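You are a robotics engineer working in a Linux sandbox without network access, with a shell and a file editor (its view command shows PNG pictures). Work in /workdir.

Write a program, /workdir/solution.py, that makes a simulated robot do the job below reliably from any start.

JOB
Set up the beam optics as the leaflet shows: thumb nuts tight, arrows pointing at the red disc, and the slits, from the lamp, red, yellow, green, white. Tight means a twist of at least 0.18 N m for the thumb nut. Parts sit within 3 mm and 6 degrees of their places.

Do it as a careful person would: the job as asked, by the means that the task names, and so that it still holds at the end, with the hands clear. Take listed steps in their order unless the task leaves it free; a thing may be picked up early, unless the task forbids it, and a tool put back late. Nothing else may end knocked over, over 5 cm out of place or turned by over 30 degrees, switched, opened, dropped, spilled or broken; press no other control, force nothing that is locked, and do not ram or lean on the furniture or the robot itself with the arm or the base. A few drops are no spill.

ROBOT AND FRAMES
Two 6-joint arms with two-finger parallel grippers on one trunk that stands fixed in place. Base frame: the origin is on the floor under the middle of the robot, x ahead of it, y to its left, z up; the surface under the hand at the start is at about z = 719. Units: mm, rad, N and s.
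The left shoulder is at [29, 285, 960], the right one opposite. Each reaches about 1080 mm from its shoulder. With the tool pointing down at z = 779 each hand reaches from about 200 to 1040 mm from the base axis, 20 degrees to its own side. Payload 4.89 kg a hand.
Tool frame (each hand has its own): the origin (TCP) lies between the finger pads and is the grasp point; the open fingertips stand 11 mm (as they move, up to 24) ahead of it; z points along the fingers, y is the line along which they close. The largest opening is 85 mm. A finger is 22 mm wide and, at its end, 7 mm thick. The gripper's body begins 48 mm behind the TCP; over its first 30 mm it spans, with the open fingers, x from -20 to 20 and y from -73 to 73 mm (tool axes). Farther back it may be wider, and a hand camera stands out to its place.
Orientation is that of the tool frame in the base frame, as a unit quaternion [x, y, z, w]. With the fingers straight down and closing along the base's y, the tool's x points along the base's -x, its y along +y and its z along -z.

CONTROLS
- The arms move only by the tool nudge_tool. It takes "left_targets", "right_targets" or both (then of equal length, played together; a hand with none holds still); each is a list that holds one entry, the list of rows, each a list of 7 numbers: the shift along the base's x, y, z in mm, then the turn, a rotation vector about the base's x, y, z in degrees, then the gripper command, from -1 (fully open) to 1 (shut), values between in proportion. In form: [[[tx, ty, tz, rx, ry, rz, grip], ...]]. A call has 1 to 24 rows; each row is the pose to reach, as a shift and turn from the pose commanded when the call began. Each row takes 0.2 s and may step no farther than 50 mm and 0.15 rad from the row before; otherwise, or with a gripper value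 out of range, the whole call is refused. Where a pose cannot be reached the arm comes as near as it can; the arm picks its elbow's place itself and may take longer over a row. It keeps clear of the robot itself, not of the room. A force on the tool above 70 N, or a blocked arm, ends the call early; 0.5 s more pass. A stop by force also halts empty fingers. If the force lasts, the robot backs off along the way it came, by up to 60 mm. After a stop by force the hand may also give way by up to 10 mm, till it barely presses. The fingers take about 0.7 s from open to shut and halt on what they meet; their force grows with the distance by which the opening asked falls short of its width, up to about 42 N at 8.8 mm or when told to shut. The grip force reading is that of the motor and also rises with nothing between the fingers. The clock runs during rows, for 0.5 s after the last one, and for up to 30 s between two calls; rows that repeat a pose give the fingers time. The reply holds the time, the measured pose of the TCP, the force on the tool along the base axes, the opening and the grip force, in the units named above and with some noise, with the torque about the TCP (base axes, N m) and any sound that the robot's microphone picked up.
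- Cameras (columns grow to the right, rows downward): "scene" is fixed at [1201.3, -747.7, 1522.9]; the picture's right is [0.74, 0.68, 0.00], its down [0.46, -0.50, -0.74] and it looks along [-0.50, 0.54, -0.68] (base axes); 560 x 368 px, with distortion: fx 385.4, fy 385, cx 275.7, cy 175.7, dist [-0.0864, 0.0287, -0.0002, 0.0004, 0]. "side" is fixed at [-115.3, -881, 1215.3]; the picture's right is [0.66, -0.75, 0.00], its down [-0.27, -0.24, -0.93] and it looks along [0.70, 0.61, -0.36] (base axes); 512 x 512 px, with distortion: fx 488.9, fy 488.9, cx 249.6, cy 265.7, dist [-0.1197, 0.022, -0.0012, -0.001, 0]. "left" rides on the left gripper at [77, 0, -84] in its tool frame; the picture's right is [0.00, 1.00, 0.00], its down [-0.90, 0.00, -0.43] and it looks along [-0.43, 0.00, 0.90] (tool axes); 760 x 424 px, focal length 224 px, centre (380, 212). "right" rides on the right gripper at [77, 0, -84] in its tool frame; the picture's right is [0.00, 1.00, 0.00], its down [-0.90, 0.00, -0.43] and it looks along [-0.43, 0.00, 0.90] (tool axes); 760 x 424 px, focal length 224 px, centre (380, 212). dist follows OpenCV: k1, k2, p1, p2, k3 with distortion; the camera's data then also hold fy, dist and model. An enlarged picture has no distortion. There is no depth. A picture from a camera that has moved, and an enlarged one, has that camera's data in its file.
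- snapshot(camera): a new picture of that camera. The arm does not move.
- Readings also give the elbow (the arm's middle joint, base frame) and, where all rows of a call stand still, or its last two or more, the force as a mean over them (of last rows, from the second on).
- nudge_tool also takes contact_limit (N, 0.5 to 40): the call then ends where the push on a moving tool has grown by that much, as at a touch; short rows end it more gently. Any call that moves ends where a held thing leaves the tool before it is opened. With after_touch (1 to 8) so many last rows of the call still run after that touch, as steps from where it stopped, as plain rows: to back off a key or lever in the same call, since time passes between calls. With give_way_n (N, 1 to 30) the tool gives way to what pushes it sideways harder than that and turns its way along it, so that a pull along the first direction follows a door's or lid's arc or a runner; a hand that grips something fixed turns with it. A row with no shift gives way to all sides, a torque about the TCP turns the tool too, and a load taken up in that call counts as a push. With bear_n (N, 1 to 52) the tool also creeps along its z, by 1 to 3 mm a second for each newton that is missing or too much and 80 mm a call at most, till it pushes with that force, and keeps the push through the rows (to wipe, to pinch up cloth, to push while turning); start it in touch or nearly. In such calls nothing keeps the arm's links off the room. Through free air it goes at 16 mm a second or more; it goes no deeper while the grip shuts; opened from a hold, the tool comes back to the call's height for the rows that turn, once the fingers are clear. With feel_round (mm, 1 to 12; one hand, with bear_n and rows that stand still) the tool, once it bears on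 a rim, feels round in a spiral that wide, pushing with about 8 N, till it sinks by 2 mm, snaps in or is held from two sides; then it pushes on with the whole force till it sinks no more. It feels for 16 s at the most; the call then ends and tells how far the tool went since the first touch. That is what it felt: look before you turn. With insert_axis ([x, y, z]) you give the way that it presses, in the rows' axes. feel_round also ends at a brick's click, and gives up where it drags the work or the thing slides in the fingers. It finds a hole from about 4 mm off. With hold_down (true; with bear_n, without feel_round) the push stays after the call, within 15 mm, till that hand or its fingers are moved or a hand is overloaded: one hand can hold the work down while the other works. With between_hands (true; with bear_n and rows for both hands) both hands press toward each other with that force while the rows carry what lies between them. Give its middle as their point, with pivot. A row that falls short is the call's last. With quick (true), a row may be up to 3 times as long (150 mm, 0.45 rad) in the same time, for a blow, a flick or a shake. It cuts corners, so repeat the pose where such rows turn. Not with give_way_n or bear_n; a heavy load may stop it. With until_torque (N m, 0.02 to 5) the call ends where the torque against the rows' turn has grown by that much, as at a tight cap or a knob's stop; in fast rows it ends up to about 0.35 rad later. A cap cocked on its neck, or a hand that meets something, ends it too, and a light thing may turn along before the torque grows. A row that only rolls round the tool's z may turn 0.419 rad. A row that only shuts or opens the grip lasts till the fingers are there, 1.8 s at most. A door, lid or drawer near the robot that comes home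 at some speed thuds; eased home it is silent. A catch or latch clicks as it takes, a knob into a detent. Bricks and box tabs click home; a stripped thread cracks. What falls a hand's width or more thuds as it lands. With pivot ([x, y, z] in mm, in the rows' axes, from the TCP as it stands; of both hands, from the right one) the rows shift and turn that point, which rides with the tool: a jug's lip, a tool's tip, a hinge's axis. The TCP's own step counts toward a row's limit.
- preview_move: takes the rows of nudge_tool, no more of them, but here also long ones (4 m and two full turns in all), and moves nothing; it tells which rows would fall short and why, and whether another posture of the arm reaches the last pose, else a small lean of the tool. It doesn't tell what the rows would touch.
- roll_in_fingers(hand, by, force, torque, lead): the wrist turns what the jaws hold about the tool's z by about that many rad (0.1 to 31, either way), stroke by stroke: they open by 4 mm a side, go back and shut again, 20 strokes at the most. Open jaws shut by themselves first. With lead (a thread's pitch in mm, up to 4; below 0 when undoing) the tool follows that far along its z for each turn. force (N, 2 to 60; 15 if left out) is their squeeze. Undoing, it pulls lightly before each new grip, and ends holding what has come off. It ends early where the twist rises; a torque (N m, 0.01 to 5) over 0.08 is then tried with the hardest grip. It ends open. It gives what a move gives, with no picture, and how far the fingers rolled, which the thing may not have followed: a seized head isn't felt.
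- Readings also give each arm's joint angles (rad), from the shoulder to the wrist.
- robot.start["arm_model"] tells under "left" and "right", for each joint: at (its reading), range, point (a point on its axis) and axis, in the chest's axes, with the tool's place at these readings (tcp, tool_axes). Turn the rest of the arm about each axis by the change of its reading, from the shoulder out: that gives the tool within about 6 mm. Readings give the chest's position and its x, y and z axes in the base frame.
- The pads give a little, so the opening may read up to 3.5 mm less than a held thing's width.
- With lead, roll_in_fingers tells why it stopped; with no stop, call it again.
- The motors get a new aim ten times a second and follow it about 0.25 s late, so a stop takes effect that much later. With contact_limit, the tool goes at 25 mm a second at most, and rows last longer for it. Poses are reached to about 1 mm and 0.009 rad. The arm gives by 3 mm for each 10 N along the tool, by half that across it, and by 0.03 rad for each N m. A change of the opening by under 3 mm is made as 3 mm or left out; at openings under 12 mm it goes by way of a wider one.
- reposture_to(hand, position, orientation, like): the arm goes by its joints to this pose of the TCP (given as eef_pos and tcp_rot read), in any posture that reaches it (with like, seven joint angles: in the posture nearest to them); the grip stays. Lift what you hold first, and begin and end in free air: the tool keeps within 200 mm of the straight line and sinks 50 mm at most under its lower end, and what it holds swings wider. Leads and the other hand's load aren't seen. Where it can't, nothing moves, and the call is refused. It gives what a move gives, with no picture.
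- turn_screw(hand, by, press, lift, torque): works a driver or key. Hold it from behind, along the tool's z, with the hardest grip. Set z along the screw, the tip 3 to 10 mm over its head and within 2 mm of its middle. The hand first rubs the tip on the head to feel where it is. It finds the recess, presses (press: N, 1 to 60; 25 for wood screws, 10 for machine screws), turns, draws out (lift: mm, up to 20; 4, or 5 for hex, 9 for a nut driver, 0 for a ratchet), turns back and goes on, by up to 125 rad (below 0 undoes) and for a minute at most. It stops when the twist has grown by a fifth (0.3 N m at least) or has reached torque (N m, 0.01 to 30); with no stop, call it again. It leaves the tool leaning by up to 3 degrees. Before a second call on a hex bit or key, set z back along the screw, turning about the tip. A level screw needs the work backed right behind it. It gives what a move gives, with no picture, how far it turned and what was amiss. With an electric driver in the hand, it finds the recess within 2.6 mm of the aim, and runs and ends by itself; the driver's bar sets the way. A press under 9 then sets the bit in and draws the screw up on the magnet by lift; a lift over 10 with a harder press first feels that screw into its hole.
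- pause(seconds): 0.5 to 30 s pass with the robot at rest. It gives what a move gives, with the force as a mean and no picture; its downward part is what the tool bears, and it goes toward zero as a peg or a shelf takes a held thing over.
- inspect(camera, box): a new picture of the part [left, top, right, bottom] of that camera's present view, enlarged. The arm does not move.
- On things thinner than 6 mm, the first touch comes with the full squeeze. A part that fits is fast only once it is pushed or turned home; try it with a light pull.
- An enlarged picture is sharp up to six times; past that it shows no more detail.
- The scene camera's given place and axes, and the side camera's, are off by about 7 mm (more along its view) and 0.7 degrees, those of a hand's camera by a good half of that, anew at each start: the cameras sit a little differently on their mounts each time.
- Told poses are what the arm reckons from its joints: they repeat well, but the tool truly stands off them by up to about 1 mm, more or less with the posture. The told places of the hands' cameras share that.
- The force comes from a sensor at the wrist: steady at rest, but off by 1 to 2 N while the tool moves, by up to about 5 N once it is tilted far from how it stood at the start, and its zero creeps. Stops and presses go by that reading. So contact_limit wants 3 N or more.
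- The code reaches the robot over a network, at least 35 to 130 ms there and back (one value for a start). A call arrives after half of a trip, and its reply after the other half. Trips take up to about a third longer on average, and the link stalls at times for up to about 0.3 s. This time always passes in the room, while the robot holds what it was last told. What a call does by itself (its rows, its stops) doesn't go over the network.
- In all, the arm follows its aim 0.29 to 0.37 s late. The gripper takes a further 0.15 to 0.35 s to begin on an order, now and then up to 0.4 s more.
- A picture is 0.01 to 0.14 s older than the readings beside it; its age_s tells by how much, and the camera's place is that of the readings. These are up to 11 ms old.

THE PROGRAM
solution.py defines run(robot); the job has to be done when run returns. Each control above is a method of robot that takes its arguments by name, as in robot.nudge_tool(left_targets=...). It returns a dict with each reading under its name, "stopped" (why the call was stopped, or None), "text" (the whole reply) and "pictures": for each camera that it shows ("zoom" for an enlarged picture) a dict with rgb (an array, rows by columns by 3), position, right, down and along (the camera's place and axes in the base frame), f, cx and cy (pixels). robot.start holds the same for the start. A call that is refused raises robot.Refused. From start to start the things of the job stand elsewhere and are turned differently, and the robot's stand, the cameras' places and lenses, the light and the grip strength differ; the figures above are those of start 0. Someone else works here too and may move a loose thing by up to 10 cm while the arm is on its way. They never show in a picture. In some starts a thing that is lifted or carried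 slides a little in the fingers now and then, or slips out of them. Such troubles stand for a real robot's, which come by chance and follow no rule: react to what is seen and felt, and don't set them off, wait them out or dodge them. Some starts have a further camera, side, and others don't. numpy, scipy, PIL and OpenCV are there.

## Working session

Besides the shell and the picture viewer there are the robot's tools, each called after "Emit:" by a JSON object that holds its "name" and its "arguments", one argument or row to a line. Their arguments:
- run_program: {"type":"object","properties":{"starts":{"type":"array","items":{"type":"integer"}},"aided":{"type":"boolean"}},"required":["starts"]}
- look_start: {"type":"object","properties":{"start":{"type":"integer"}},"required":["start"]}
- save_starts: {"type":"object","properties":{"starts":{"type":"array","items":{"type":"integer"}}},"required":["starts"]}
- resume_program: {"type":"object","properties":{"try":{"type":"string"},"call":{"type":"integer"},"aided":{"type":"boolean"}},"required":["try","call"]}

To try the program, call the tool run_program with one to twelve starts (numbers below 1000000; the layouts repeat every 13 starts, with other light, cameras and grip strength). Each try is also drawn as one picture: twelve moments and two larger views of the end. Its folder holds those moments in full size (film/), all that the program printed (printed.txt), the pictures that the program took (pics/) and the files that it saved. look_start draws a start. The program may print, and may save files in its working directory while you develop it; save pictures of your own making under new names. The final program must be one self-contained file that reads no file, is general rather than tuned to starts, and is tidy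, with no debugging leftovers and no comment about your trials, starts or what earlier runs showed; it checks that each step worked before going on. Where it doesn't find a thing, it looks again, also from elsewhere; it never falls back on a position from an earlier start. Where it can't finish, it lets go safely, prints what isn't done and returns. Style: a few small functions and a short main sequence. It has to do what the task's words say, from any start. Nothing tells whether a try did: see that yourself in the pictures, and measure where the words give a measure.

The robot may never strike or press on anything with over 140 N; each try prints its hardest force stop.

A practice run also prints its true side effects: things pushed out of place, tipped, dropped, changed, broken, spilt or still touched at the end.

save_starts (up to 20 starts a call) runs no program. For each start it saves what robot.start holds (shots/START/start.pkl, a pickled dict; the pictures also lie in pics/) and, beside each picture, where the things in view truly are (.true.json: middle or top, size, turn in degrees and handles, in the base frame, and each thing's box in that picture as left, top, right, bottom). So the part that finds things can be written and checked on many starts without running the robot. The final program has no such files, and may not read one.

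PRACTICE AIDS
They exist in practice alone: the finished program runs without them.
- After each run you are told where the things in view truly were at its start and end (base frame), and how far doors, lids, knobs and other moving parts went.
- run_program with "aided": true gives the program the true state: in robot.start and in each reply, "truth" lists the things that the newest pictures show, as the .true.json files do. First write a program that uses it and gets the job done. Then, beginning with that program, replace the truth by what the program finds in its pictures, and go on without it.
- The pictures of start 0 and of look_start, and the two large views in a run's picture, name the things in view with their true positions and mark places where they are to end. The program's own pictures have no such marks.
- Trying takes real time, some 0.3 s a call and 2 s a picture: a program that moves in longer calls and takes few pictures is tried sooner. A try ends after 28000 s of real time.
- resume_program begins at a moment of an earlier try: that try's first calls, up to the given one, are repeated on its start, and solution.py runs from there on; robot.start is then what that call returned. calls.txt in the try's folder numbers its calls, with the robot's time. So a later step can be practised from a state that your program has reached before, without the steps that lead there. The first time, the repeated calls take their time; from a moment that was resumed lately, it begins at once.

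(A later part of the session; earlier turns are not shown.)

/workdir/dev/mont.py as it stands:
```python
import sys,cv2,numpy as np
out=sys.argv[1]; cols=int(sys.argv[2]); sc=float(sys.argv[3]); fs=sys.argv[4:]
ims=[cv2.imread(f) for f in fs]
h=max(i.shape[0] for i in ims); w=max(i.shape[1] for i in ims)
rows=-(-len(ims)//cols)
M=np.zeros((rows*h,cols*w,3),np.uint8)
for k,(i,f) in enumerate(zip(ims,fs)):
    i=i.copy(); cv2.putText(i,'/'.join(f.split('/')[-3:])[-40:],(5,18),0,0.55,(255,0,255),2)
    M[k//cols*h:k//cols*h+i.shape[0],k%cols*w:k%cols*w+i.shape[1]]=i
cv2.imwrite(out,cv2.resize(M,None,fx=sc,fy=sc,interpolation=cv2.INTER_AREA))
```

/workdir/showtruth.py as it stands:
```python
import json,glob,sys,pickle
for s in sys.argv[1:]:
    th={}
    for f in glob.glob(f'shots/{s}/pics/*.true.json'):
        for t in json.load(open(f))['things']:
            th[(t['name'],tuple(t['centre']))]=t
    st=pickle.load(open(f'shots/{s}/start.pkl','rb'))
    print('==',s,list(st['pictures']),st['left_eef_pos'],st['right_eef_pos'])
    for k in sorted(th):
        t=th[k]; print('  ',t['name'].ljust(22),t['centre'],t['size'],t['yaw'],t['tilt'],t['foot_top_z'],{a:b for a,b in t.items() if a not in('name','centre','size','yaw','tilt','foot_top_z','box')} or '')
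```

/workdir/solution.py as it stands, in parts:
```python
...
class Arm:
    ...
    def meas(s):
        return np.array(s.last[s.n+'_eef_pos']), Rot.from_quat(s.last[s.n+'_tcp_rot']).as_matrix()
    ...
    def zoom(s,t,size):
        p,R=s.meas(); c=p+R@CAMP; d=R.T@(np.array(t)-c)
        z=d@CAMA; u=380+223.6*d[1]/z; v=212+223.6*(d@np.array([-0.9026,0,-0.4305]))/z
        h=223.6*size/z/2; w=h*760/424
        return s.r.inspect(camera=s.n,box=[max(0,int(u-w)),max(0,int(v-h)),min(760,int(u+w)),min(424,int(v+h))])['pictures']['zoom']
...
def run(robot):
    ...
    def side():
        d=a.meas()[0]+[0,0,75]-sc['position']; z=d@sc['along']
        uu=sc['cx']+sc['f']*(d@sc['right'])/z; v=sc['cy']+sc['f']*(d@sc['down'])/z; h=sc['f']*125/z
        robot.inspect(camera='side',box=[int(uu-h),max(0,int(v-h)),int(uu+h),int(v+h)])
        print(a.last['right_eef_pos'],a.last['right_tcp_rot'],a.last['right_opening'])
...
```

View /tmp/m1.png

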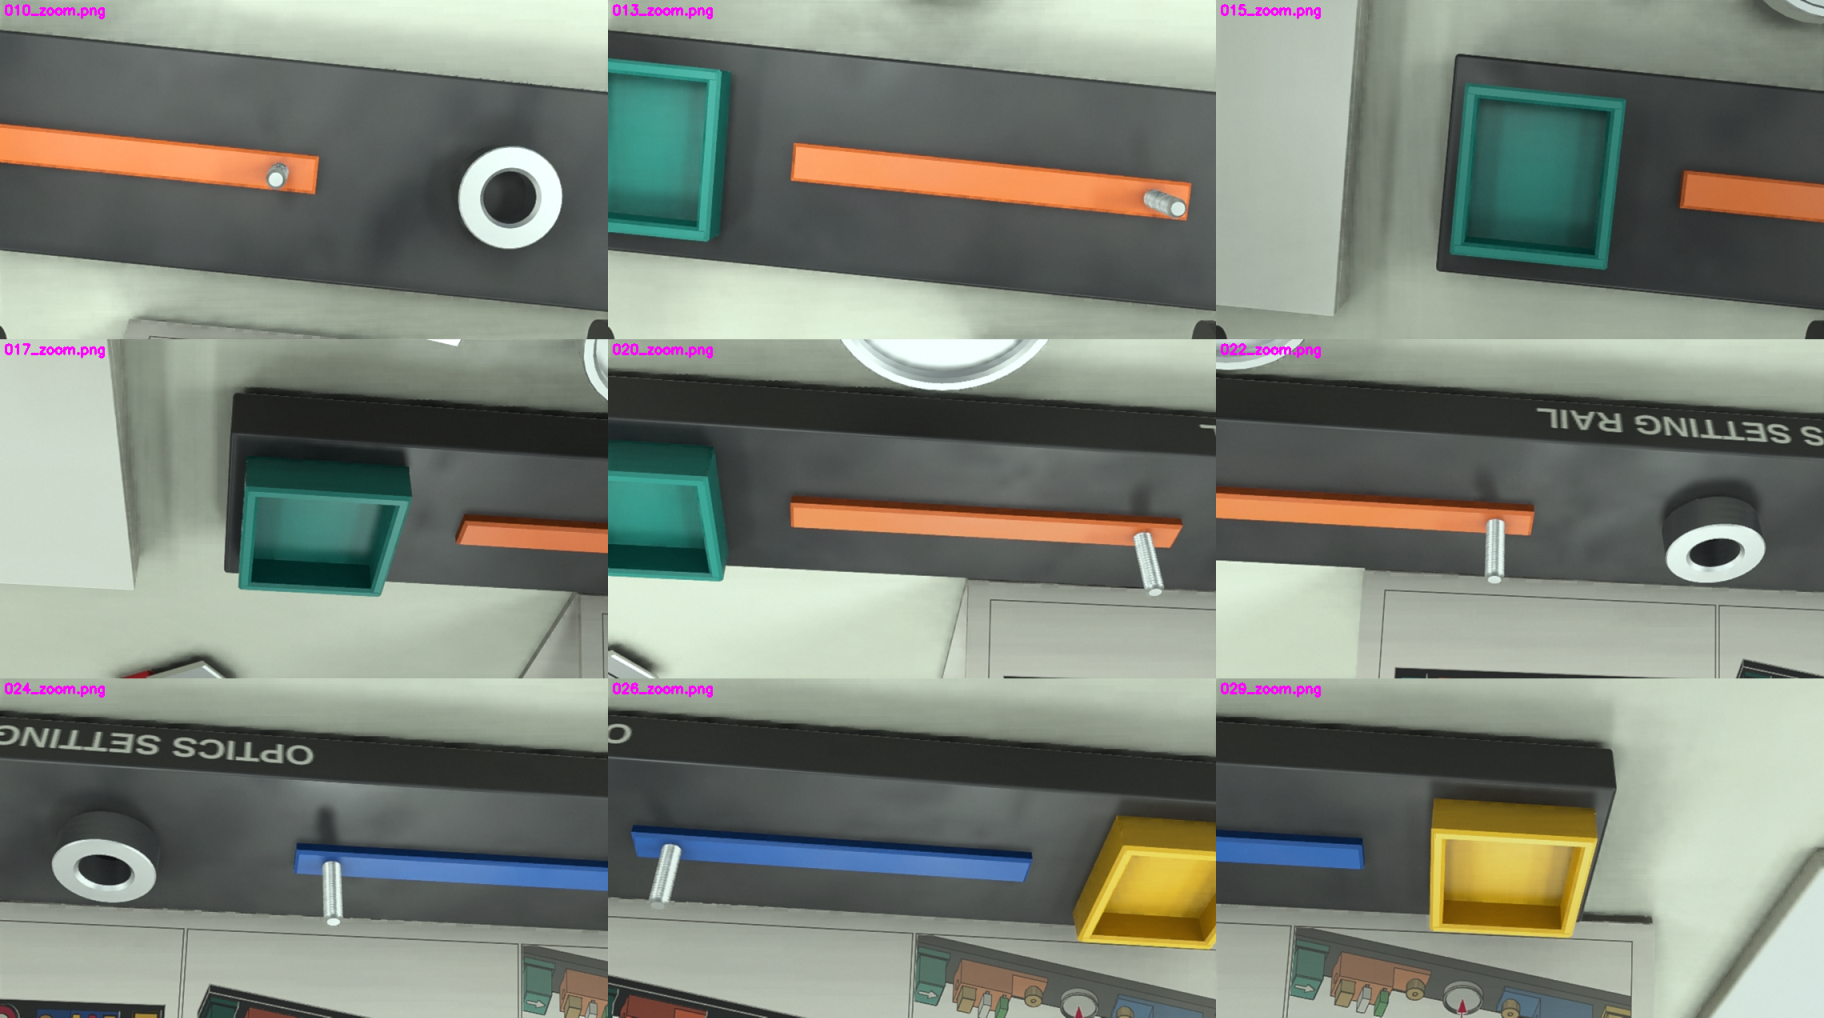

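View /tmp/m2.png

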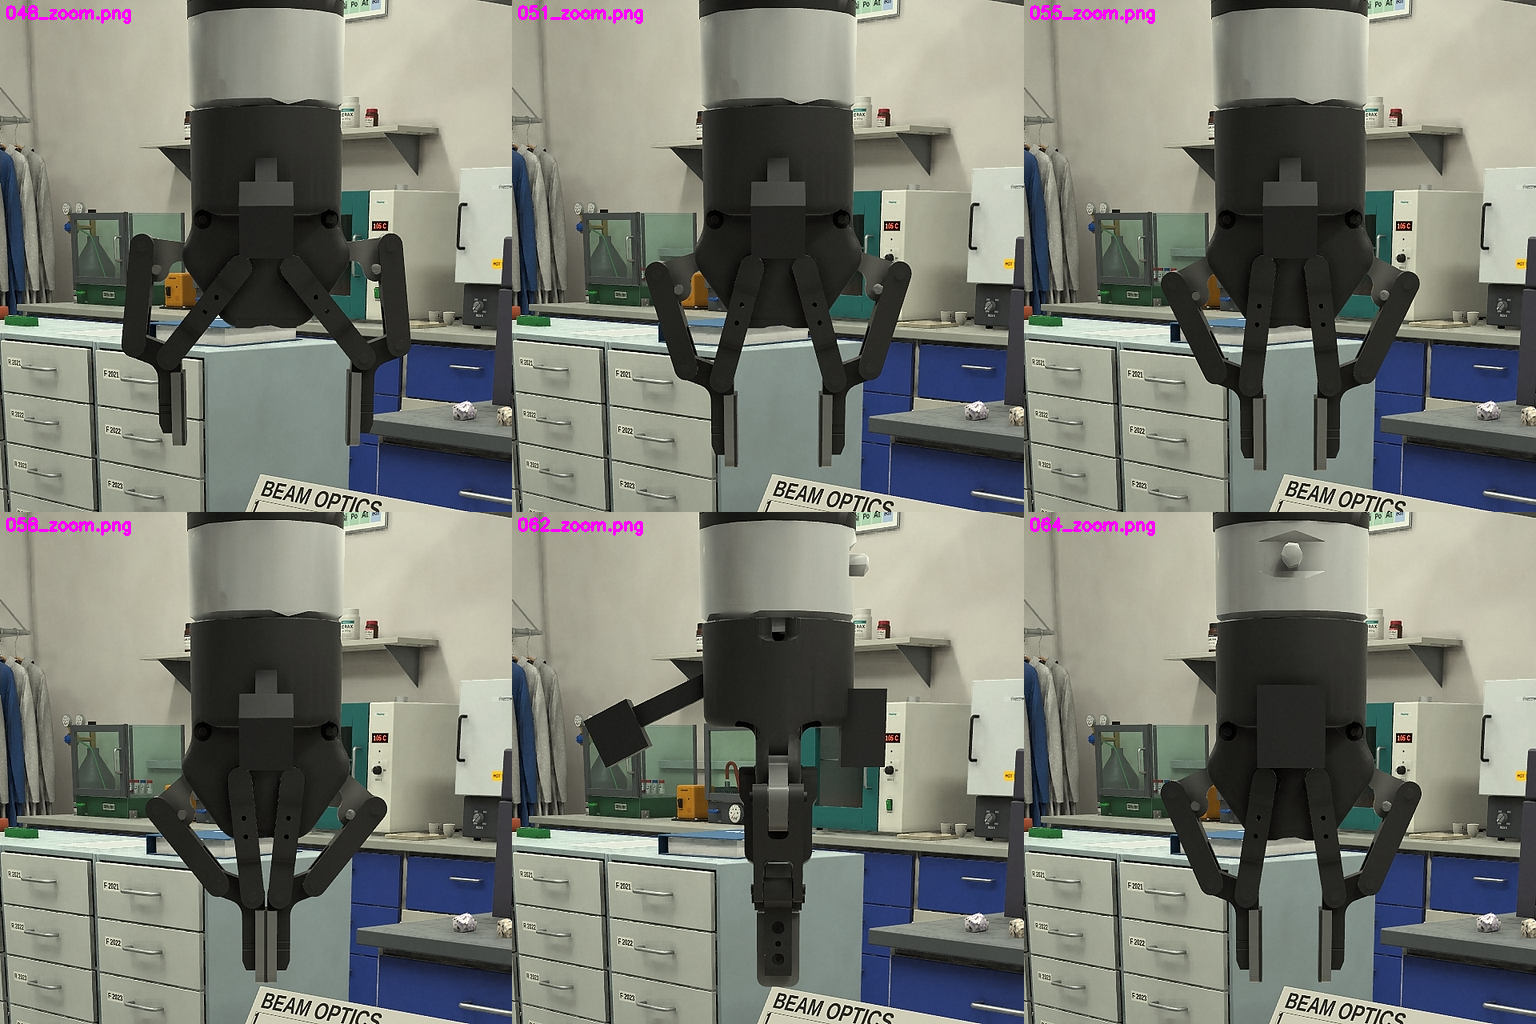

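```bash
cd /workdir
cat > dev/p1_geom.py <<'E'
"""Sets up the beam optics on their rail, in the order of the leaflet.

Parts are found by fitting edge models to pictures from the hand cameras. A small planner picks the arm
and the grasp, with a stop on the table where a part has to be turned over or passed to the other arm.
Lengths are in mm and angles in degrees; a pose is a 4 x 4 matrix.
"""
import itertools
from dataclasses import dataclass, field

import cv2
import numpy as np
from numpy.linalg import inv, norm
from scipy import ndimage
from scipy.spatial import ConvexHull
from scipy.spatial.transform import Rotation

X, Y, Z = np.eye(3)


class Trouble(Exception):
    """A step did not work out."""


# ---------------------------------------------------------------- poses

def shift(*offset):
    T = np.eye(4)
    T[:3, 3] = np.ravel(offset)
    return T


def spin(rotvec, about=(0, 0, 0)):
    """A turn by a rotation vector in degrees, about a point."""
    T = np.eye(4)
    T[:3, :3] = cv2.Rodrigues(np.radians(np.asarray(rotvec, float)))[0]
    T[:3, 3] = about - T[:3, :3] @ about
    return T


def placed(T, position):
    return shift(position - T[:3, 3]) @ T


def apply(T, points):
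    return np.asarray(points) @ T[:3, :3].T + T[:3, 3]


def unit(v):
    return v / np.maximum(norm(v, axis=-1, keepdims=True), 1e-9)


def turn_between(A, B):
    """The rotation vector that takes pose A's axes to pose B's."""
    return Rotation.from_matrix(B[:3, :3] @ A[:3, :3].T).as_rotvec(degrees=True)


def angle(a, b):
    return np.degrees(np.arctan2(norm(np.cross(a, b)), np.dot(a, b)))


def swing(a, b):
    """The shortest rotation vector that takes direction a to direction b."""
    return unit(np.cross(a, b) + 1e-8 * X) * angle(a, b)


# ---------------------------------------------------------------- shapes

class Solid:
    """A convex body of one colour."""

    def __init__(self, corners, colour=None):
        self.corners, self.colour = np.asarray(corners, float), colour
        self.planes = np.unique(ConvexHull(self.corners).equations.round(4), axis=0)

    def distance(self, points):
        return (points @ self.planes[:, :3].T + self.planes[:, 3]).max(-1)

    def hides(self, points, eye, margin):
        near = points @ self.planes[:, :3].T + self.planes[:, 3] - margin
        rate = eye @ self.planes[:, :3].T + self.planes[:, 3] - margin - near
        crossing = -near / np.where(rate == 0, 1e-9, rate)
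        enter, leave = np.where(rate < 0, crossing, 0).max(1), np.where(rate < 0, 1, crossing).min(1)
        return np.maximum(enter, 0) < np.minimum(leave, 1)


@dataclass
class Shape:
    """Solids, and samples of their edges: point, direction and, along a round wall, the wall's normal."""
    solids: list = field(default_factory=list)
    edges: np.ndarray = field(default_factory=lambda: np.zeros((0, 9)))

    def __add__(self, other):
        return Shape(self.solids + other.solids, np.vstack([self.edges, other.edges]))

    def moved(self, T=np.eye(4), scale=1.0):
        R, e = T[:3, :3], self.edges
        return Shape([Solid(apply(T, s.corners * scale), s.colour) for s in self.solids],
                     np.hstack([apply(T, e[:, :3] * scale), e[:, 3:6] @ R.T, e[:, 6:] @ R.T]))

    def corners(self):
        return np.vstack([s.corners for s in self.solids])

    def distance(self, points):
        return np.min([s.distance(points) for s in self.solids], axis=0)

    def hides(self, points, eye, margin):
        return np.any([s.hides(points, eye, margin) for s in self.solids], axis=0)

    def edges_seen(self, eye):
        sight = unit(eye - self.edges[:, :3])
        edges = self.edges[(abs((sight * self.edges[:, 6:]).sum(1)) < np.sin(np.pi / SIDES))
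                           & (abs((sight * self.edges[:, 3:6]).sum(1)) < 0.95)]
        return edges[~self.hides(edges[:, :3], eye, -0.15)]


SIDES = 32


def line(a, b, normal=(0, 0, 0), step=2.0):
    a, b = np.asarray(a, float), np.asarray(b, float)
    count = int(norm(b - a) / step)
    along = (np.arange(count)[:, None] + 0.5) / max(count, 1)
    return Shape([], np.hstack([a + along * (b - a), np.tile([*unit(b - a), *normal], (count, 1))]))


def outline(corners, step=2.0):
    return sum((line(a, b, step=step) for a, b in zip(corners, np.roll(corners, -1, 0))), Shape())


def rectangle(length, width, z, x=0.0):
    return np.array([[x + i * length / 2, j * width / 2, z] for i, j in ((1, 1), (-1, 1), (-1, -1), (1, -1))])


def polygon(radius, z, x=0.0, sides=SIDES):
    a = np.arange(sides) * 2 * np.pi / sides
    return np.column_stack([x + radius * np.cos(a), radius * np.sin(a), np.full(sides, z)])


def circle(radius, z, x=0.0):
    count = max(16, int(radius * 3.5))
    tangents = np.cross(Z, polygon(1, 0, 0, count))
    return Shape([], np.hstack([polygon(radius, z, x, count), tangents, np.zeros((count, 3))]))


def block(length, width, low, high, colour=None, x=0.0, bevel=0.0):
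    """A box whose top edges may be bevelled."""
    rings = [rectangle(length, width, low, x), rectangle(length, width, high - bevel, x)]
    if bevel:
        rings.append(rectangle(length - 2 * bevel, width - 2 * bevel, high, x))
    edges = [outline(ring) for ring in rings] + [line(a, b) for a, b in zip(*rings[:2])]
    return sum(edges, Shape([Solid(np.vstack(rings), colour)]))


def drum(radius, low, high, colour=None, x=0.0, bevel=0.0):
    """An upright cylinder whose top edge may be bevelled."""
    rings = [(radius, low), (radius, high - bevel)] + ([(radius - bevel, high)] if bevel else [])
    corners = [polygon(r, z, x) for r, z in rings]
    edges = [circle(r, z, x) for r, z in rings] + [line(*wall) for wall in zip(*corners[:2], polygon(1, 0))]
    return sum(edges, Shape([Solid(np.vstack(corners), colour)]))
E
cat > dev/meas.py <<'E'
exec(open('/workdir/dev/p1_geom.py').read())
import json,glob
np.set_printoptions(precision=2,suppress=True,linewidth=200)
class V:
    def __init__(s,f,hand):
        j=json.load(open(f[:-4]+'.json')); s.name=f; s.hand=hand
        s.rgb=cv2.imread(f)[:,:,::-1].copy(); s.f=j['f']; s.c=np.array([j['cx'],j['cy']])
        s.told=np.eye(4); M=np.column_stack([j['right'],j['down'],j['along']]); u,_,vt=np.linalg.svd(M); s.told[:3,:3]=u@vt; s.told[:3,3]=j['position']
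        s.T=s.told.copy(); s.img=cv2.GaussianBlur(s.rgb.astype(np.float32),(0,0),0.7)
    def project(s,P):
        q=apply(inv(s.T),P); return q[:,:2]/q[:,2:]*s.f+s.c-OFF,q[:,2]
    def ray(s,uv): return unit(np.c_[(np.atleast_2d(uv)-s.c+OFF)/s.f,np.ones(len(np.atleast_2d(uv)))]@s.T[:3,:3].T)
OFF=0.5
def tri(*obs):
    A=np.zeros((3,3));b=np.zeros(3)
    for v,uv in obs:
        d=v.ray(np.array(uv,float))[0]; M=np.eye(3)-np.outer(d,d); A+=M; b+=M@v.T[:3,3]
    return np.linalg.solve(A,b)
def found(v,shape,reach):
    """edge pixels near the model's edges"""
    e=shape.edges_seen(v.T[:3,3]); uv,z=v.project(e[:,:3])
    ok=(z>20)&(uv[:,0]>5)&(uv[:,0]<754)&(uv[:,1]>5)&(uv[:,1]<418)
    e,uv,z=e[ok],uv[ok],z[ok]
    if not len(e): return e,uv,uv,z
    t=unit(v.project(e[:,:3]+0.1*e[:,3:6])[0]-uv); n=t[:,::-1]*[1,-1]
    R=max(3,int(reach*v.f/np.median(z))+1); k=np.arange(-R-1,R+2)
    pr=0
    for o in(-1.5,0,1.5):
        q=(uv[:,None]+k[None,:,None]*n[:,None]+o*t[:,None]).astype(np.float32)
        pr=pr+cv2.remap(v.img,q[...,0],q[...,1],cv2.INTER_LINEAR,borderMode=cv2.BORDER_REPLICATE)/3
    g=norm(pr[:,2:]-pr[:,:-2],axis=2)/2
    pk=(g[:,1:-1]>g[:,:-2])&(g[:,1:-1]>=g[:,2:])&(g[:,1:-1]>3)
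    d=k[2:-2]+0.5*(g[:,:-2]-g[:,2:])/np.minimum(g[:,:-2]-2*g[:,1:-1]+g[:,2:],-1e-6)
    sc=pk*np.sqrt(g[:,1:-1])*np.exp(-(np.clip(d,-99,99)/(R*0.7))**2)
    i=sc.argmax(1); ar=np.arange(len(i)); ok=sc[ar,i]>0
    return e[ok],(uv+d[ar,i][:,None]*n)[ok],n[ok],z[ok]
def draw(v,shape):
    im=v.rgb[:,:,::-1].copy(); im=cv2.resize(im,None,fx=2,fy=2,interpolation=cv2.INTER_CUBIC)
    e=shape.edges_seen(v.T[:3,3]); uv,z=v.project(e[:,:3])
    for p in uv[z>10]:
        if abs(p).max()<5000: cv2.circle(im,tuple(((p*2+0.5)*16).astype(int)),20,(255,0,255),-1,cv2.LINE_AA,4)
    return im
from scipy.spatial import cKDTree
def solve(build,par,views,fix,free_fix=(),reaches=(4,3,2,2,1.2,1.2,.8,.6,.6),frozen=(),prior=0.02):
    names=[k for k in par if k not in frozen]; p0=dict(par)
    for reach in reaches:
        for v in views: v.T=v.told@fix[v.hand]
        sh=build(par); var=[]
        for k in names:
            q=dict(par); q[k]+=1e-3; s2=build(q)
            if len(s2.edges)!=len(sh.edges): q[k]-=2e-3; s2=build(q); var.append((s2.edges[:,:3]-sh.edges[:,:3])/-1e-3 if len(s2.edges)==len(sh.edges) else sh.edges[:,:3]*0)
            else: var.append((s2.edges[:,:3]-sh.edges[:,:3])/1e-3)
        tree=cKDTree(sh.edges[:,:6]); Js=[];rs=[]
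        for v in views:
            e,uv,n,z=found(v,sh,reach)
            if not len(e): continue
            idx=tree.query(e[:,:6])[1]
            N=unit(np.cross(v.ray(uv),e[:,3:6])); rel=e[:,:3]-v.T[:3,3]; r=(N*rel).sum(1)
            J=[(N*d[idx]).sum(1) for d in var]
            for h in free_fix:
                C=-np.c_[np.cross(rel,N)@v.T[:3,:3]*np.pi/180,N@v.T[:3,:3]]*(v.hand==h); J+=list(C.T)
            Js.append(np.array(J).T); rs.append(r)
        J=np.vstack(Js); r=np.concatenate(rs); x=np.zeros(J.shape[1])
        for _ in range(6):
            w=1/(1+((r+J@x)/(reach*0.35))**2)**2
            x=-np.linalg.solve(J.T@(J*w[:,None])+prior*np.eye(len(x)),J.T@(w*r))
        for k,d in zip(names,x): par[k]+=d
        for i,h in enumerate(free_fix):
            d=x[len(names)+6*i:][:6]; fix[h]=fix[h]@shift(d[3:])@spin(d[:3])
    for v in views: v.T=v.told@fix[v.hand]
    print('n',len(r),'med',np.median(abs(r)).round(3),'per view',np.array([np.median(abs(q)) for q in rs]))
    print({k:round(float(x),2) for k,x in par.items()})
    for h in free_fix: print(h,turn_between(np.eye(4),fix[h]),fix[h][:3,3])
    return build(par)
def P(p): return shift(p['x'],p['y'],p['z'])@spin(Z*p['yaw'])@spin([p.get('rx',0),p.get('ry',0),0])
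E
cat > /tmp/rail.py <<'E'
exec(open('/workdir/dev/meas.py').read())
import pickle
vs=[V(f,'right') for f in sorted(glob.glob('/workdir/data/rail0/*zoom.png'))[:18]]
def build(p):
    h=block(p['sl'],p['sw'],p['h'],p['sh'],x=p['sx'],bevel=p['sb'])+outline(rectangle(p['il'],p['iw'],p['sh'],p['sx']))+outline(rectangle(p['il2'],p['iw2'],p['sh2'],p['sx']))+block(p['kl'],p['kw'],p['h'],p['kh'],x=p['kx'],bevel=p['kb'])+drum(p['tr'],p['kh'],p['th'],x=p['tx'],bevel=.6)
    s=block(p['l'],p['w'],p['z0'],p['h'],bevel=p['b'])+h+h.moved(spin(Z*180))+drum(p['rr'],p['h'],p['rh'])+circle(p['ri'],p['rh'])+circle(p['ri2'],p['rh2'])
    return s.moved(P(p),498/530)
par=dict(x=799,y=-132,z=719.3,yaw=-96,rx=0,ry=0,l=530.1,w=72.1,z0=0,h=17.1,b=.7,sl=49.1,sw=53.1,sh=31.3,sx=236,sb=.8,il=43.5,iw=47.5,il2=41,iw2=45,sh2=30,kl=127,kw=12.1,kh=20,kx=124,kb=.7,tr=3,th=47,tx=73,rr=15,rh=31.3,ri=8.8,ri2=7.6,rh2=30)
fix={'right':np.eye(4)}
solve(build,par,vs,fix,['right'],reaches=(6,4,3),frozen=[k for k in par if k not in('x','y','z','yaw')])
solve(build,par,vs,fix,['right'],reaches=(3,3,2,2,1.5),frozen=['z0','b','sb','kb','il','iw','il2','iw2','sh2','ri2','rh2'])
sh=solve(build,par,vs,fix,['right'],reaches=(1.2,1,.8,.6,.6,.5),frozen=['z0'])
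pickle.dump(fix,open('/tmp/fix0.pkl','wb'))
cv2.imwrite('/tmp/m1.png',np.vstack([draw(vs[i],sh) for i in (7,8)]))
E
time python3 /tmp/rail.py
```

```text
n 22704 med 0.45 per view [0.28 0.27 0.44 0.41 0.4  0.34 0.47 0.67 0.67 0.66 0.53 0.55 0.41 0.5  0.55 0.39 0.51 0.38]
{'x': 798.88, 'y': -130.87, 'z': 723.32, 'yaw': -96.15, 'rx': 0.0, 'ry': 0.0, 'l': 530.1, 'w': 72.1, 'z0': 0.0, 'h': 17.1, 'b': 0.7, 'sl': 49.1, 'sw': 53.1, 'sh': 31.3, 'sx': 236.0, 'sb': 0.8, 'il': 43.5, 'iw': 47.5, 'il2': 41.0, 'iw2': 45.0, 'sh2': 30.0, 'kl': 127.0, 'kw': 12.1, 'kh': 20.0, 'kx': 124.0, 'kb': 0.7, 'tr': 3.0, 'th': 47.0, 'tx': 73.0, 'rr': 15.0, 'rh': 31.3, 'ri': 8.8, 'ri2': 7.6, 'rh2': 30.0}
right [-0.04 -0.15  0.35] [ 1.25 -2.3  10.53]
n 22544 med 0.22 per view [0.18 0.17 0.18 0.21 0.2  0.25 0.17 0.16 0.19 0.18 0.15 0.2  0.22 0.42 0.39 0.23 0.38 0.27]
{'x': 798.77, 'y': -130.58, 'z': 722.99, 'yaw': -96.16, 'rx': -0.51, 'ry': 0.04, 'l': 530.57, 'w': 72.03, 'z0': 0.0, 'h': 17.49, 'b': 0.7, 'sl': 49.63, 'sw': 53.62, 'sh': 30.26, 'sx': 235.43, 'sb': 0.8, 'il': 43.5, 'iw': 47.5, 'il2': 41.0, 'iw2': 45.0, 'sh2': 30.0, 'kl': 128.31, 'kw': 12.01, 'kh': 21.3, 'kx': 124.06, 'kb': 0.7, 'tr': 2.72, 'th': 43.21, 'tx': 72.13, 'rr': 16.0, 'rh': 28.68, 'ri': 8.44, 'ri2': 7.6, 'rh2': 30.0}
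right [-0.13 -0.26  0.35] [ 1.81 -2.71 11.36]
n 22023 med 0.155 per view [0.14 0.11 0.13 0.11 0.12 0.13 0.07 0.07 0.14 0.08 0.06 0.09 0.2  0.53 0.27 0.19 0.45 0.23]
{'x': 798.67, 'y': -130.63, 'z': 722.74, 'yaw': -96.15, 'rx': -0.7, 'ry': 0.06, 'l': 530.21, 'w': 71.62, 'z0': 0.0, 'h': 17.64, 'b': 0.43, 'sl': 49.36, 'sw': 53.7, 'sh': 30.53, 'sx': 235.27, 'sb': 1.02, 'il': 42.96, 'iw': 47.41, 'il2': 41.0, 'iw2': 45.0, 'sh2': 30.0, 'kl': 128.39, 'kw': 12.13, 'kh': 21.57, 'kx': 124.11, 'kb': 0.95, 'tr': 2.93, 'th': 43.15, 'tx': 72.06, 'rr': 16.0, 'rh': 28.97, 'ri': 8.71, 'ri2': 8.2, 'rh2': 27.89}
right [-0.02 -0.25  0.36] [ 1.73 -2.29 11.64]
real	0m6.308s
user	0m10.368s
sys	0m0.228s
```

View /tmp/m1.png

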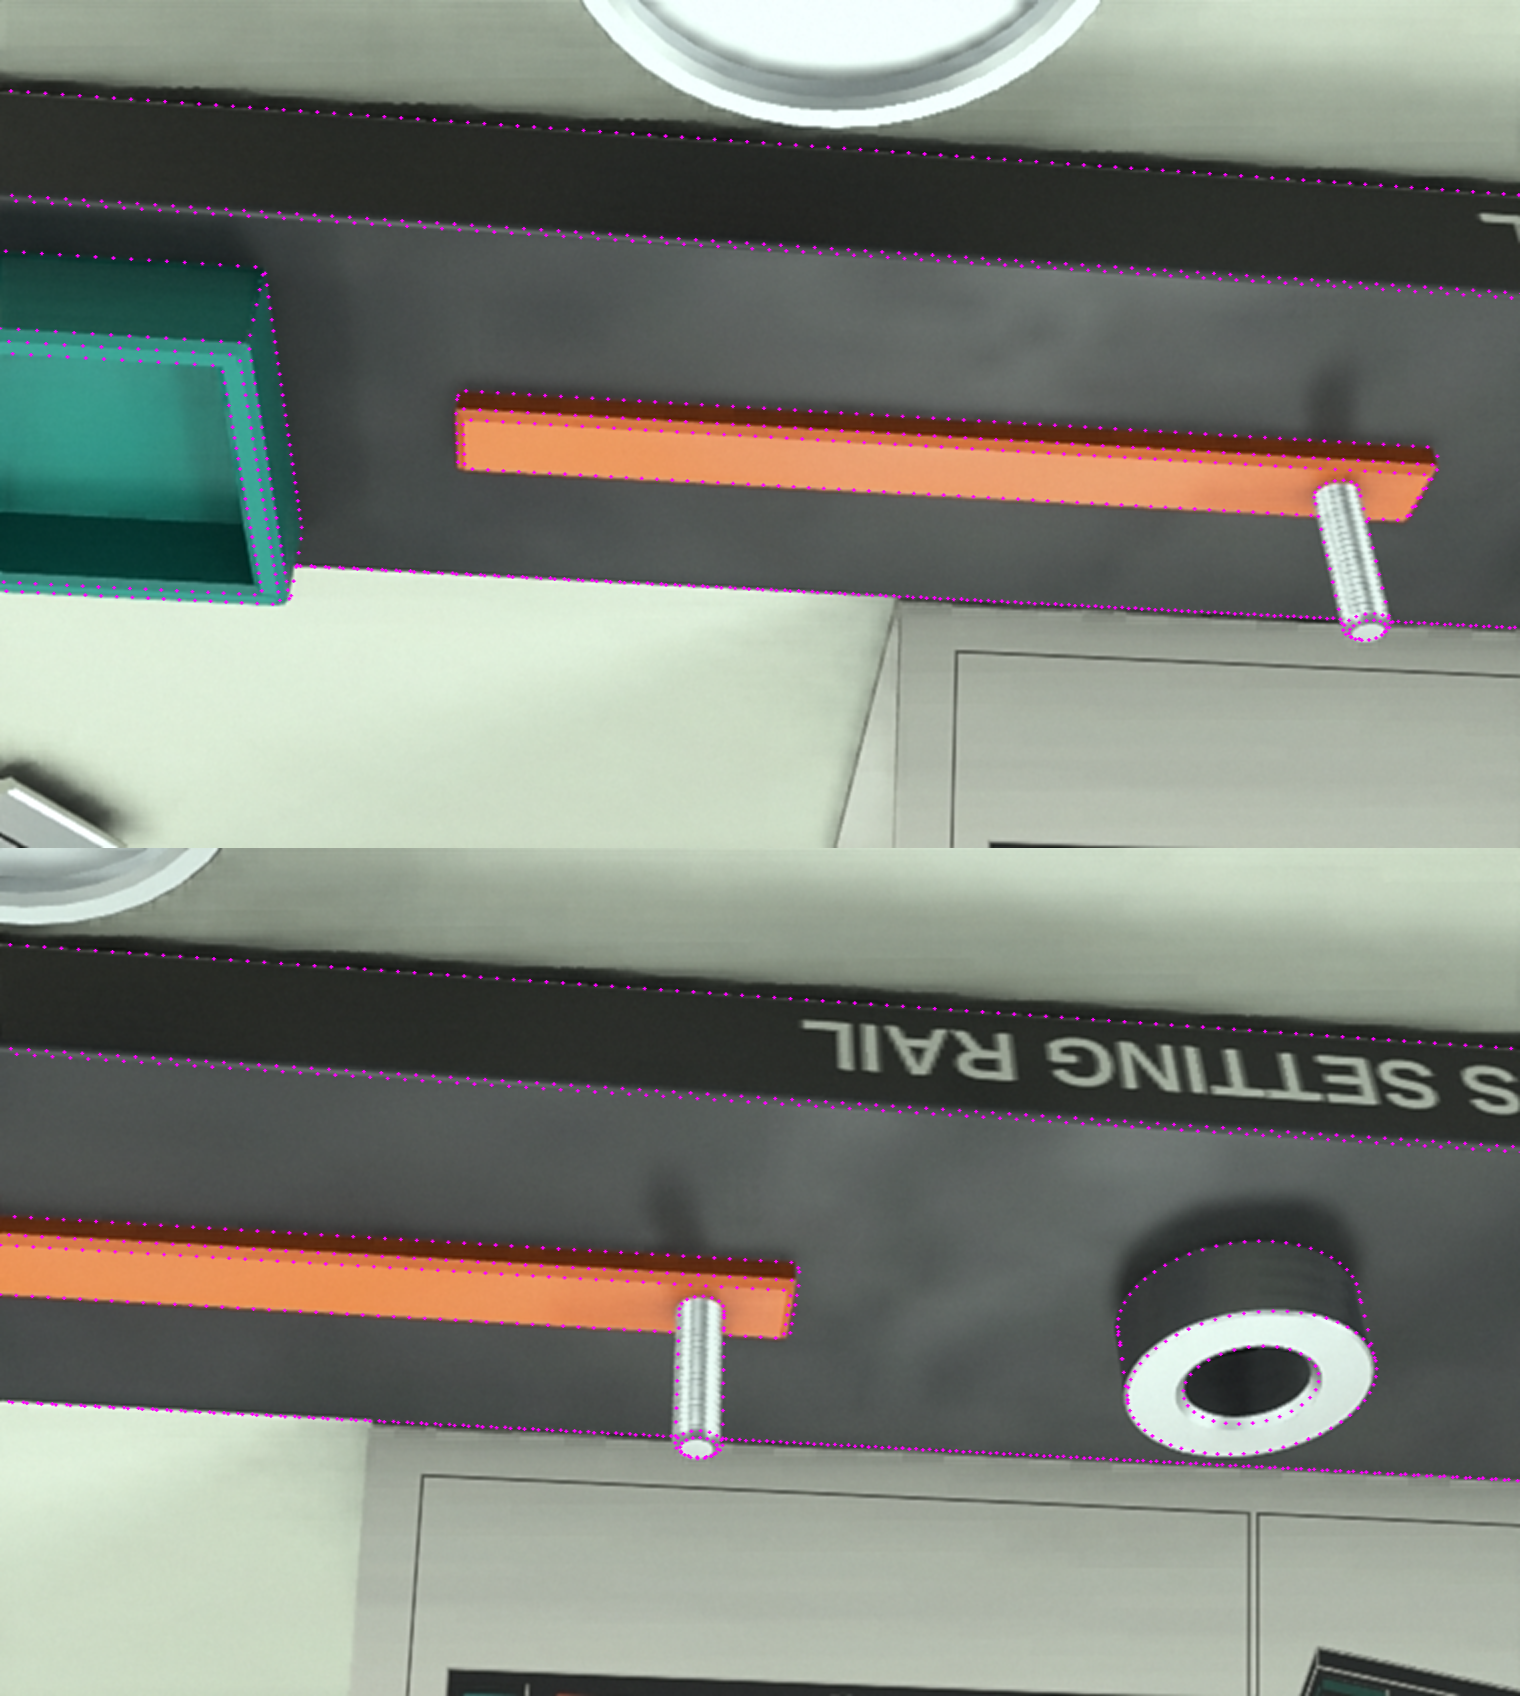

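```bash
cd /workdir; cat >> /tmp/rail.py <<'E'
# per view residual pose
for i,v in enumerate(vs):
    q=dict(par); v.hand='right'
    import io,contextlib
    with contextlib.redirect_stdout(io.StringIO()) as f:
        solve(build,q,[v],fix,reaches=(1.5,1,.6,.5),frozen=[k for k in par if k not in('x','y','z','yaw','rx','ry')])
    print(i,np.array([q[k]-par[k] for k in('x','y','z','yaw')]+[q['rx'],q['ry']]),f.getvalue().split('per')[0],v.f,json.load(open(v.name[:-4]+'.json'))['age_s'])
f0=[v.f for v in vs]
for k in (0.99,1.0,1.01,1.02,1.03):
    for v,f in zip(vs,f0): v.f=f*k
    q=dict(par); fx={'right':fix['right']@shift(0,0,-(k-1)*270)}
    print('f',k); solve(build,q,vs,fx,['right'],reaches=(2,1.5,1.2,1,.8,.6,.6),frozen=['z0'])
E
python3 /tmp/rail.py | tail -n +10 | cut -c1-330
```

```text
0 [-0.01  0.32 -0.58 -0.04 -0.64  0.03] n 804 med 0.073  1089.3 0.038
1 [-0.02  0.16 -0.32 -0.02 -0.73  0.07] n 1124 med 0.075  1077.3 0.032
2 [-0.05  0.47  0.59 -0.04 -0.41  0.14] n 875 med 0.088  1008.5 0.027
3 [-0.03  0.05  0.11 -0.02 -0.69  0.02] n 775 med 0.085  889.7 0.049
4 [ 0.1   0.13  0.7  -0.   -0.65  0.23] n 1026 med 0.073  885.1 0.038
5 [-0.18  0.12  0.63 -0.   -0.85  0.2 ] n 748 med 0.042  886.0 0.026
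6 [-0.02 -0.16 -0.05 -0.03 -0.65  0.02] n 761 med 0.043  1005.5 0.033
7 [ 0.39 -0.06 -0.26 -0.2  -0.71 -0.12] n 923 med 0.039  997.9 0.021
8 [-0.11 -0.31  0.26  0.22 -0.42  0.33] n 838 med 0.085  997.9 0.045
9 [-0.65 -0.4   0.78 -0.72 -0.47 -0.68] n 854 med 0.063  997.9 0.054
10 [ 0.57 -0.27 -0.47  0.14 -0.63  0.15] n 956 med 0.043  997.9 0.028
11 [ 0.37 -0.1  -0.23  0.03 -0.62  0.1 ] n 675 med 0.046  997.9 0.039
12 [ 0.09 -0.17 -0.35 -0.03 -0.8   0.03] n 2603 med 0.153  453.6 0.046
13 [ 1.04  1.28 -2.01  0.06  0.84  0.35] n 1711 med 0.197  453.6 0.028
14 [ 0.48 -0.7   2.04 -0.12  0.19  0.56] n 1582 med 0.17  454.4 0.025
15 [ 0.23  0.13 -0.24 -0.01 -0.84  0.05] n 2604 med 0.16  454.4 0.036
16 [ 0.02 -0.27 -0.85 -0.05 -1.3   0.21] n 1878 med 0.255  453.6 0.048
17 [ 0.35  0.83  1.39 -0.04  0.04  0.55] n 1408 med 0.227  454.4 0.038
f 0.99
n 22240 med 0.151 per view [0.1  0.08 0.08 0.07 0.12 0.13 0.08 0.08 0.12 0.11 0.07 0.1  0.23 0.51 0.22 0.24 0.45 0.14]
{'x': 798.72, 'y': -130.66, 'z': 722.93, 'yaw': -96.13, 'rx': -0.62, 'ry': 0.08, 'l': 530.03, 'w': 71.59, 'z0': 0.0, 'h': 17.2, 'b': 0.02, 'sl': 49.27, 'sw': 53.48, 'sh': 30.46, 'sx': 235.27, 'sb': 0.99, 'il': 42.93, 'iw': 47.13, 'il2': 41.0, 'iw2': 45.0, 'sh2': 30.0, 'kl': 128.25, 'kw': 11.87, 'kh': 21.6, 'kx': 124.07, 'kb': 0.
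right [-0.02 -0.23  0.35] [ 1.61 -2.18 14.11]
f 1.0
n 22237 med 0.147 per view [0.11 0.08 0.08 0.05 0.1  0.12 0.08 0.07 0.13 0.11 0.07 0.09 0.24 0.5  0.21 0.28 0.44 0.11]
{'x': 798.75, 'y': -130.67, 'z': 722.93, 'yaw': -96.14, 'rx': -0.53, 'ry': 0.06, 'l': 530.04, 'w': 71.61, 'z0': 0.0, 'h': 17.18, 'b': 0.01, 'sl': 49.32, 'sw': 53.5, 'sh': 30.51, 'sx': 235.27, 'sb': 1.0, 'il': 42.97, 'iw': 47.15, 'il2': 41.0, 'iw2': 45.0, 'sh2': 30.0, 'kl': 128.32, 'kw': 11.86, 'kh': 21.65, 'kx': 124.06, 'kb': 0.
right [-0.09 -0.24  0.35] [ 1.67 -2.46 11.55]
f 1.01
n 22221 med 0.152 per view [0.14 0.09 0.07 0.07 0.11 0.11 0.07 0.07 0.14 0.1  0.06 0.09 0.28 0.42 0.18 0.33 0.44 0.11]
{'x': 798.78, 'y': -130.69, 'z': 722.94, 'yaw': -96.15, 'rx': -0.46, 'ry': 0.05, 'l': 529.99, 'w': 71.62, 'z0': 0.0, 'h': 17.18, 'b': 0.01, 'sl': 49.3, 'sw': 53.48, 'sh': 30.55, 'sx': 235.27, 'sb': 1.0, 'il': 42.98, 'iw': 47.13, 'il2': 41.0, 'iw2': 45.0, 'sh2': 30.0, 'kl': 128.19, 'kw': 11.83, 'kh': 21.69, 'kx': 123.94, 'kb': 0.
right [-0.16 -0.27  0.36] [ 1.8  -2.69  9.04]
f 1.02
n 22389 med 0.161 per view [0.17 0.12 0.07 0.09 0.14 0.12 0.06 0.07 0.14 0.1  0.06 0.07 0.35 0.31 0.15 0.39 0.43 0.14]
{'x': 798.83, 'y': -130.7, 'z': 722.98, 'yaw': -96.17, 'rx': -0.35, 'ry': 0.03, 'l': 530.04, 'w': 71.74, 'z0': 0.0, 'h': 17.16, 'b': 0.01, 'sl': 49.29, 'sw': 53.57, 'sh': 30.6, 'sx': 235.31, 'sb': 1.01, 'il': 42.95, 'iw': 47.15, 'il2': 41.0, 'iw2': 45.0, 'sh2': 30.0, 'kl': 128.13, 'kw': 11.76, 'kh': 21.71, 'kx': 123.87, 'kb': 0.
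right [-0.27 -0.3   0.37] [ 1.97 -3.14  6.37]
f 1.03
n 22251 med 0.162 per view [0.14 0.11 0.06 0.13 0.16 0.12 0.06 0.07 0.16 0.1  0.06 0.08 0.39 0.24 0.11 0.42 0.42 0.17]
{'x': 798.86, 'y': -130.72, 'z': 723.01, 'yaw': -96.19, 'rx': -0.23, 'ry': 0.02, 'l': 530.08, 'w': 71.77, 'z0': 0.0, 'h': 17.14, 'b': 0.01, 'sl': 49.28, 'sw': 53.63, 'sh': 30.61, 'sx': 235.32, 'sb': 1.02, 'il': 42.89, 'iw': 47.15, 'il2': 41.0, 'iw2': 45.0, 'sh2': 30.0, 'kl': 128.0, 'kw': 11.71, 'kh': 21.72, 'kx': 123.91, 'kb': 0
right [-0.38 -0.33  0.37] [ 2.13 -3.63  3.94]
```

```bash
cd /workdir; sed -n '1,/^pickle/p' /tmp/rail.py > /tmp/rail2.py; cat >> /tmp/rail2.py <<'E'
from scipy.optimize import least_squares
M=[found(v,sh,1.0) for v in vs]
Ti=inv(P(par))
M=[tuple(a[apply(Ti,m[0][:,:3])[:,2]>18.5] for a in m) for m in M]
def res(x,mask):
    x=x*mask; out=[]
    for k,(v,(e,uv,n,z)) in enumerate(zip(vs,M)):
        T=shift(x[18+3*k:21+3*k])@v.T@shift(x[3:6])@spin(x[:3])
        c=P(par)[:3,3]
        q=apply(inv(T)@shift(x[9:12])@spin(x[6:9],c),(e[:,:3]-c)*(1+x[17]/100)+c); p=q[:,:2]/q[:,2:]
        p=p*(1+x[14]/100*(p**2).sum(1))[:,None]*(1+x[12]/100)*[1,1+x[13]/100]+x[15:17]/223.6
        out.append(((p*v.f+v.c-OFF-uv)*n).sum(1)*z/v.f)
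    return out
N=18+3*len(vs)
for name,idx in dict(base=[],f=[12],asp=[13],k1=[14],c=[15,16],s=[17],all=range(12,18),pos=range(18,N),allpos=range(12,N)).items():
    mask=np.zeros(N); mask[:12]=1; mask[list(idx)]=1
    o=least_squares(lambda x:np.concatenate(res(x,mask)+[x[:18]*0.01,x[18:]*0.2]),np.zeros(N),loss='soft_l1',f_scale=0.15)
    r=res(o.x,mask); print(name,round(o.cost,1),o.x[:18],'\n   ',np.array([np.median(abs(q)) for q in r]))
    if 'pos' in name: print(o.x[18:].reshape(-1,3).T)
E
python3 /tmp/rail2.py | tail -n +10 | cut -c1-330
```

```text
base 306.2 [-0.1  -0.03  0.01  0.15 -0.43 -0.15 -0.04 -0.35 -0.01  0.09  0.03  0.06  0.    0.    0.    0.    0.    0.  ] 
    [0.13 0.1  0.1  0.11 0.09 0.07 0.07 0.09 0.18 0.15 0.08 0.1  0.28 0.28 0.36 0.3  0.31 0.38]
f 306.1 [-0.09 -0.03  0.01  0.15 -0.41  0.33 -0.04 -0.34 -0.01  0.08  0.03  0.06 -0.18  0.    0.    0.    0.    0.  ] 
    [0.13 0.1  0.1  0.1  0.1  0.07 0.07 0.09 0.18 0.15 0.08 0.1  0.28 0.29 0.35 0.29 0.31 0.38]
asp 305.8 [-0.08 -0.03  0.01  0.15 -0.34 -0.14 -0.04 -0.36 -0.01  0.09  0.03  0.06  0.   -0.09  0.    0.    0.    0.  ] 
    [0.13 0.1  0.1  0.11 0.09 0.07 0.07 0.1  0.18 0.15 0.07 0.1  0.27 0.28 0.36 0.29 0.31 0.39]
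k1 305.5 [-0.1  -0.02  0.01  0.12 -0.41  0.   -0.04 -0.33 -0.01  0.08  0.03  0.06  0.    0.   -0.2   0.    0.    0.  ] 
    [0.12 0.1  0.09 0.1  0.1  0.07 0.07 0.09 0.18 0.15 0.08 0.1  0.28 0.28 0.35 0.28 0.32 0.39]
c 306.2 [-0.13 -0.03  0.01  0.15 -0.43 -0.15 -0.04 -0.35 -0.01  0.09  0.03  0.06 -0.   -0.   -0.   -0.01  0.13  0.  ] 
    [0.14 0.11 0.1  0.11 0.09 0.07 0.07 0.09 0.18 0.15 0.08 0.1  0.28 0.28 0.36 0.3  0.31 0.38]
s 306.0 [-0.1  -0.02  0.01  0.13 -0.43 -0.19 -0.04 -0.35 -0.01  0.09  0.03  0.06 -0.    0.    0.    0.    0.    0.01] 
    [0.12 0.1  0.09 0.11 0.1  0.08 0.06 0.09 0.18 0.15 0.08 0.11 0.28 0.28 0.36 0.3  0.31 0.38]
all 304.5 [-0.22 -0.01  0.    0.13 -0.29 -0.77 -0.04 -0.34 -0.01  0.08  0.03  0.05  0.34 -0.12 -0.34  0.03  0.6   0.01] 
    [0.11 0.1  0.1  0.1  0.09 0.08 0.06 0.09 0.18 0.15 0.08 0.11 0.27 0.29 0.36 0.27 0.31 0.39]
pos 281.7 [-0.16  0.02  0.15 -0.07 -0.78  0.01  0.03 -0.43 -0.13  0.13  0.01 -0.1  -0.   -0.   -0.    0.    0.   -0.  ] 
    [0.08 0.07 0.05 0.08 0.07 0.05 0.04 0.05 0.08 0.07 0.05 0.04 0.23 0.25 0.3  0.22 0.32 0.39]
[[ 0.2   0.35  0.19  0.01 -0.26 -0.28 -0.65 -0.38  0.36  0.    0.17  0.39 -0.08  0.11  0.   -0.22  0.1  -0.13]
 [-0.38 -0.13 -0.15 -0.05 -0.01 -0.    0.2   0.05  0.37  0.27  0.16  0.01  0.11 -0.07  0.06 -0.19 -0.15 -0.08]
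 [ 0.76  0.18  0.23  0.3  -0.29 -0.11 -0.22 -0.29 -0.41  0.23  0.33  0.22  0.13 -0.4  -0.43  0.08  0.04 -0.25]]
allpos 280.9 [ 0.06  0.04  0.15 -0.07 -0.63  0.89  0.03 -0.4  -0.14  0.13  0.01 -0.05 -0.38 -0.02 -0.41  0.07 -0.78  0.05] 
    [0.09 0.07 0.05 0.08 0.07 0.05 0.04 0.05 0.08 0.07 0.05 0.04 0.21 0.24 0.3  0.21 0.32 0.39]
[[ 0.24  0.32  0.19 -0.05 -0.33 -0.36 -0.76 -0.45  0.3  -0.07  0.13  0.32  0.14  0.12  0.01 -0.    0.12 -0.11]
 [-0.26 -0.06 -0.13 -0.07 -0.08 -0.12  0.09 -0.02  0.34  0.31  0.23  0.13  0.1  -0.05  0.06 -0.2  -0.17 -0.07]
 [ 0.62  0.28  0.17  0.47 -0.11  0.12 -0.13 -0.22 -0.35  0.31  0.38  0.3  -0.31 -0.43 -0.42 -0.36  0.   -0.21]]
```

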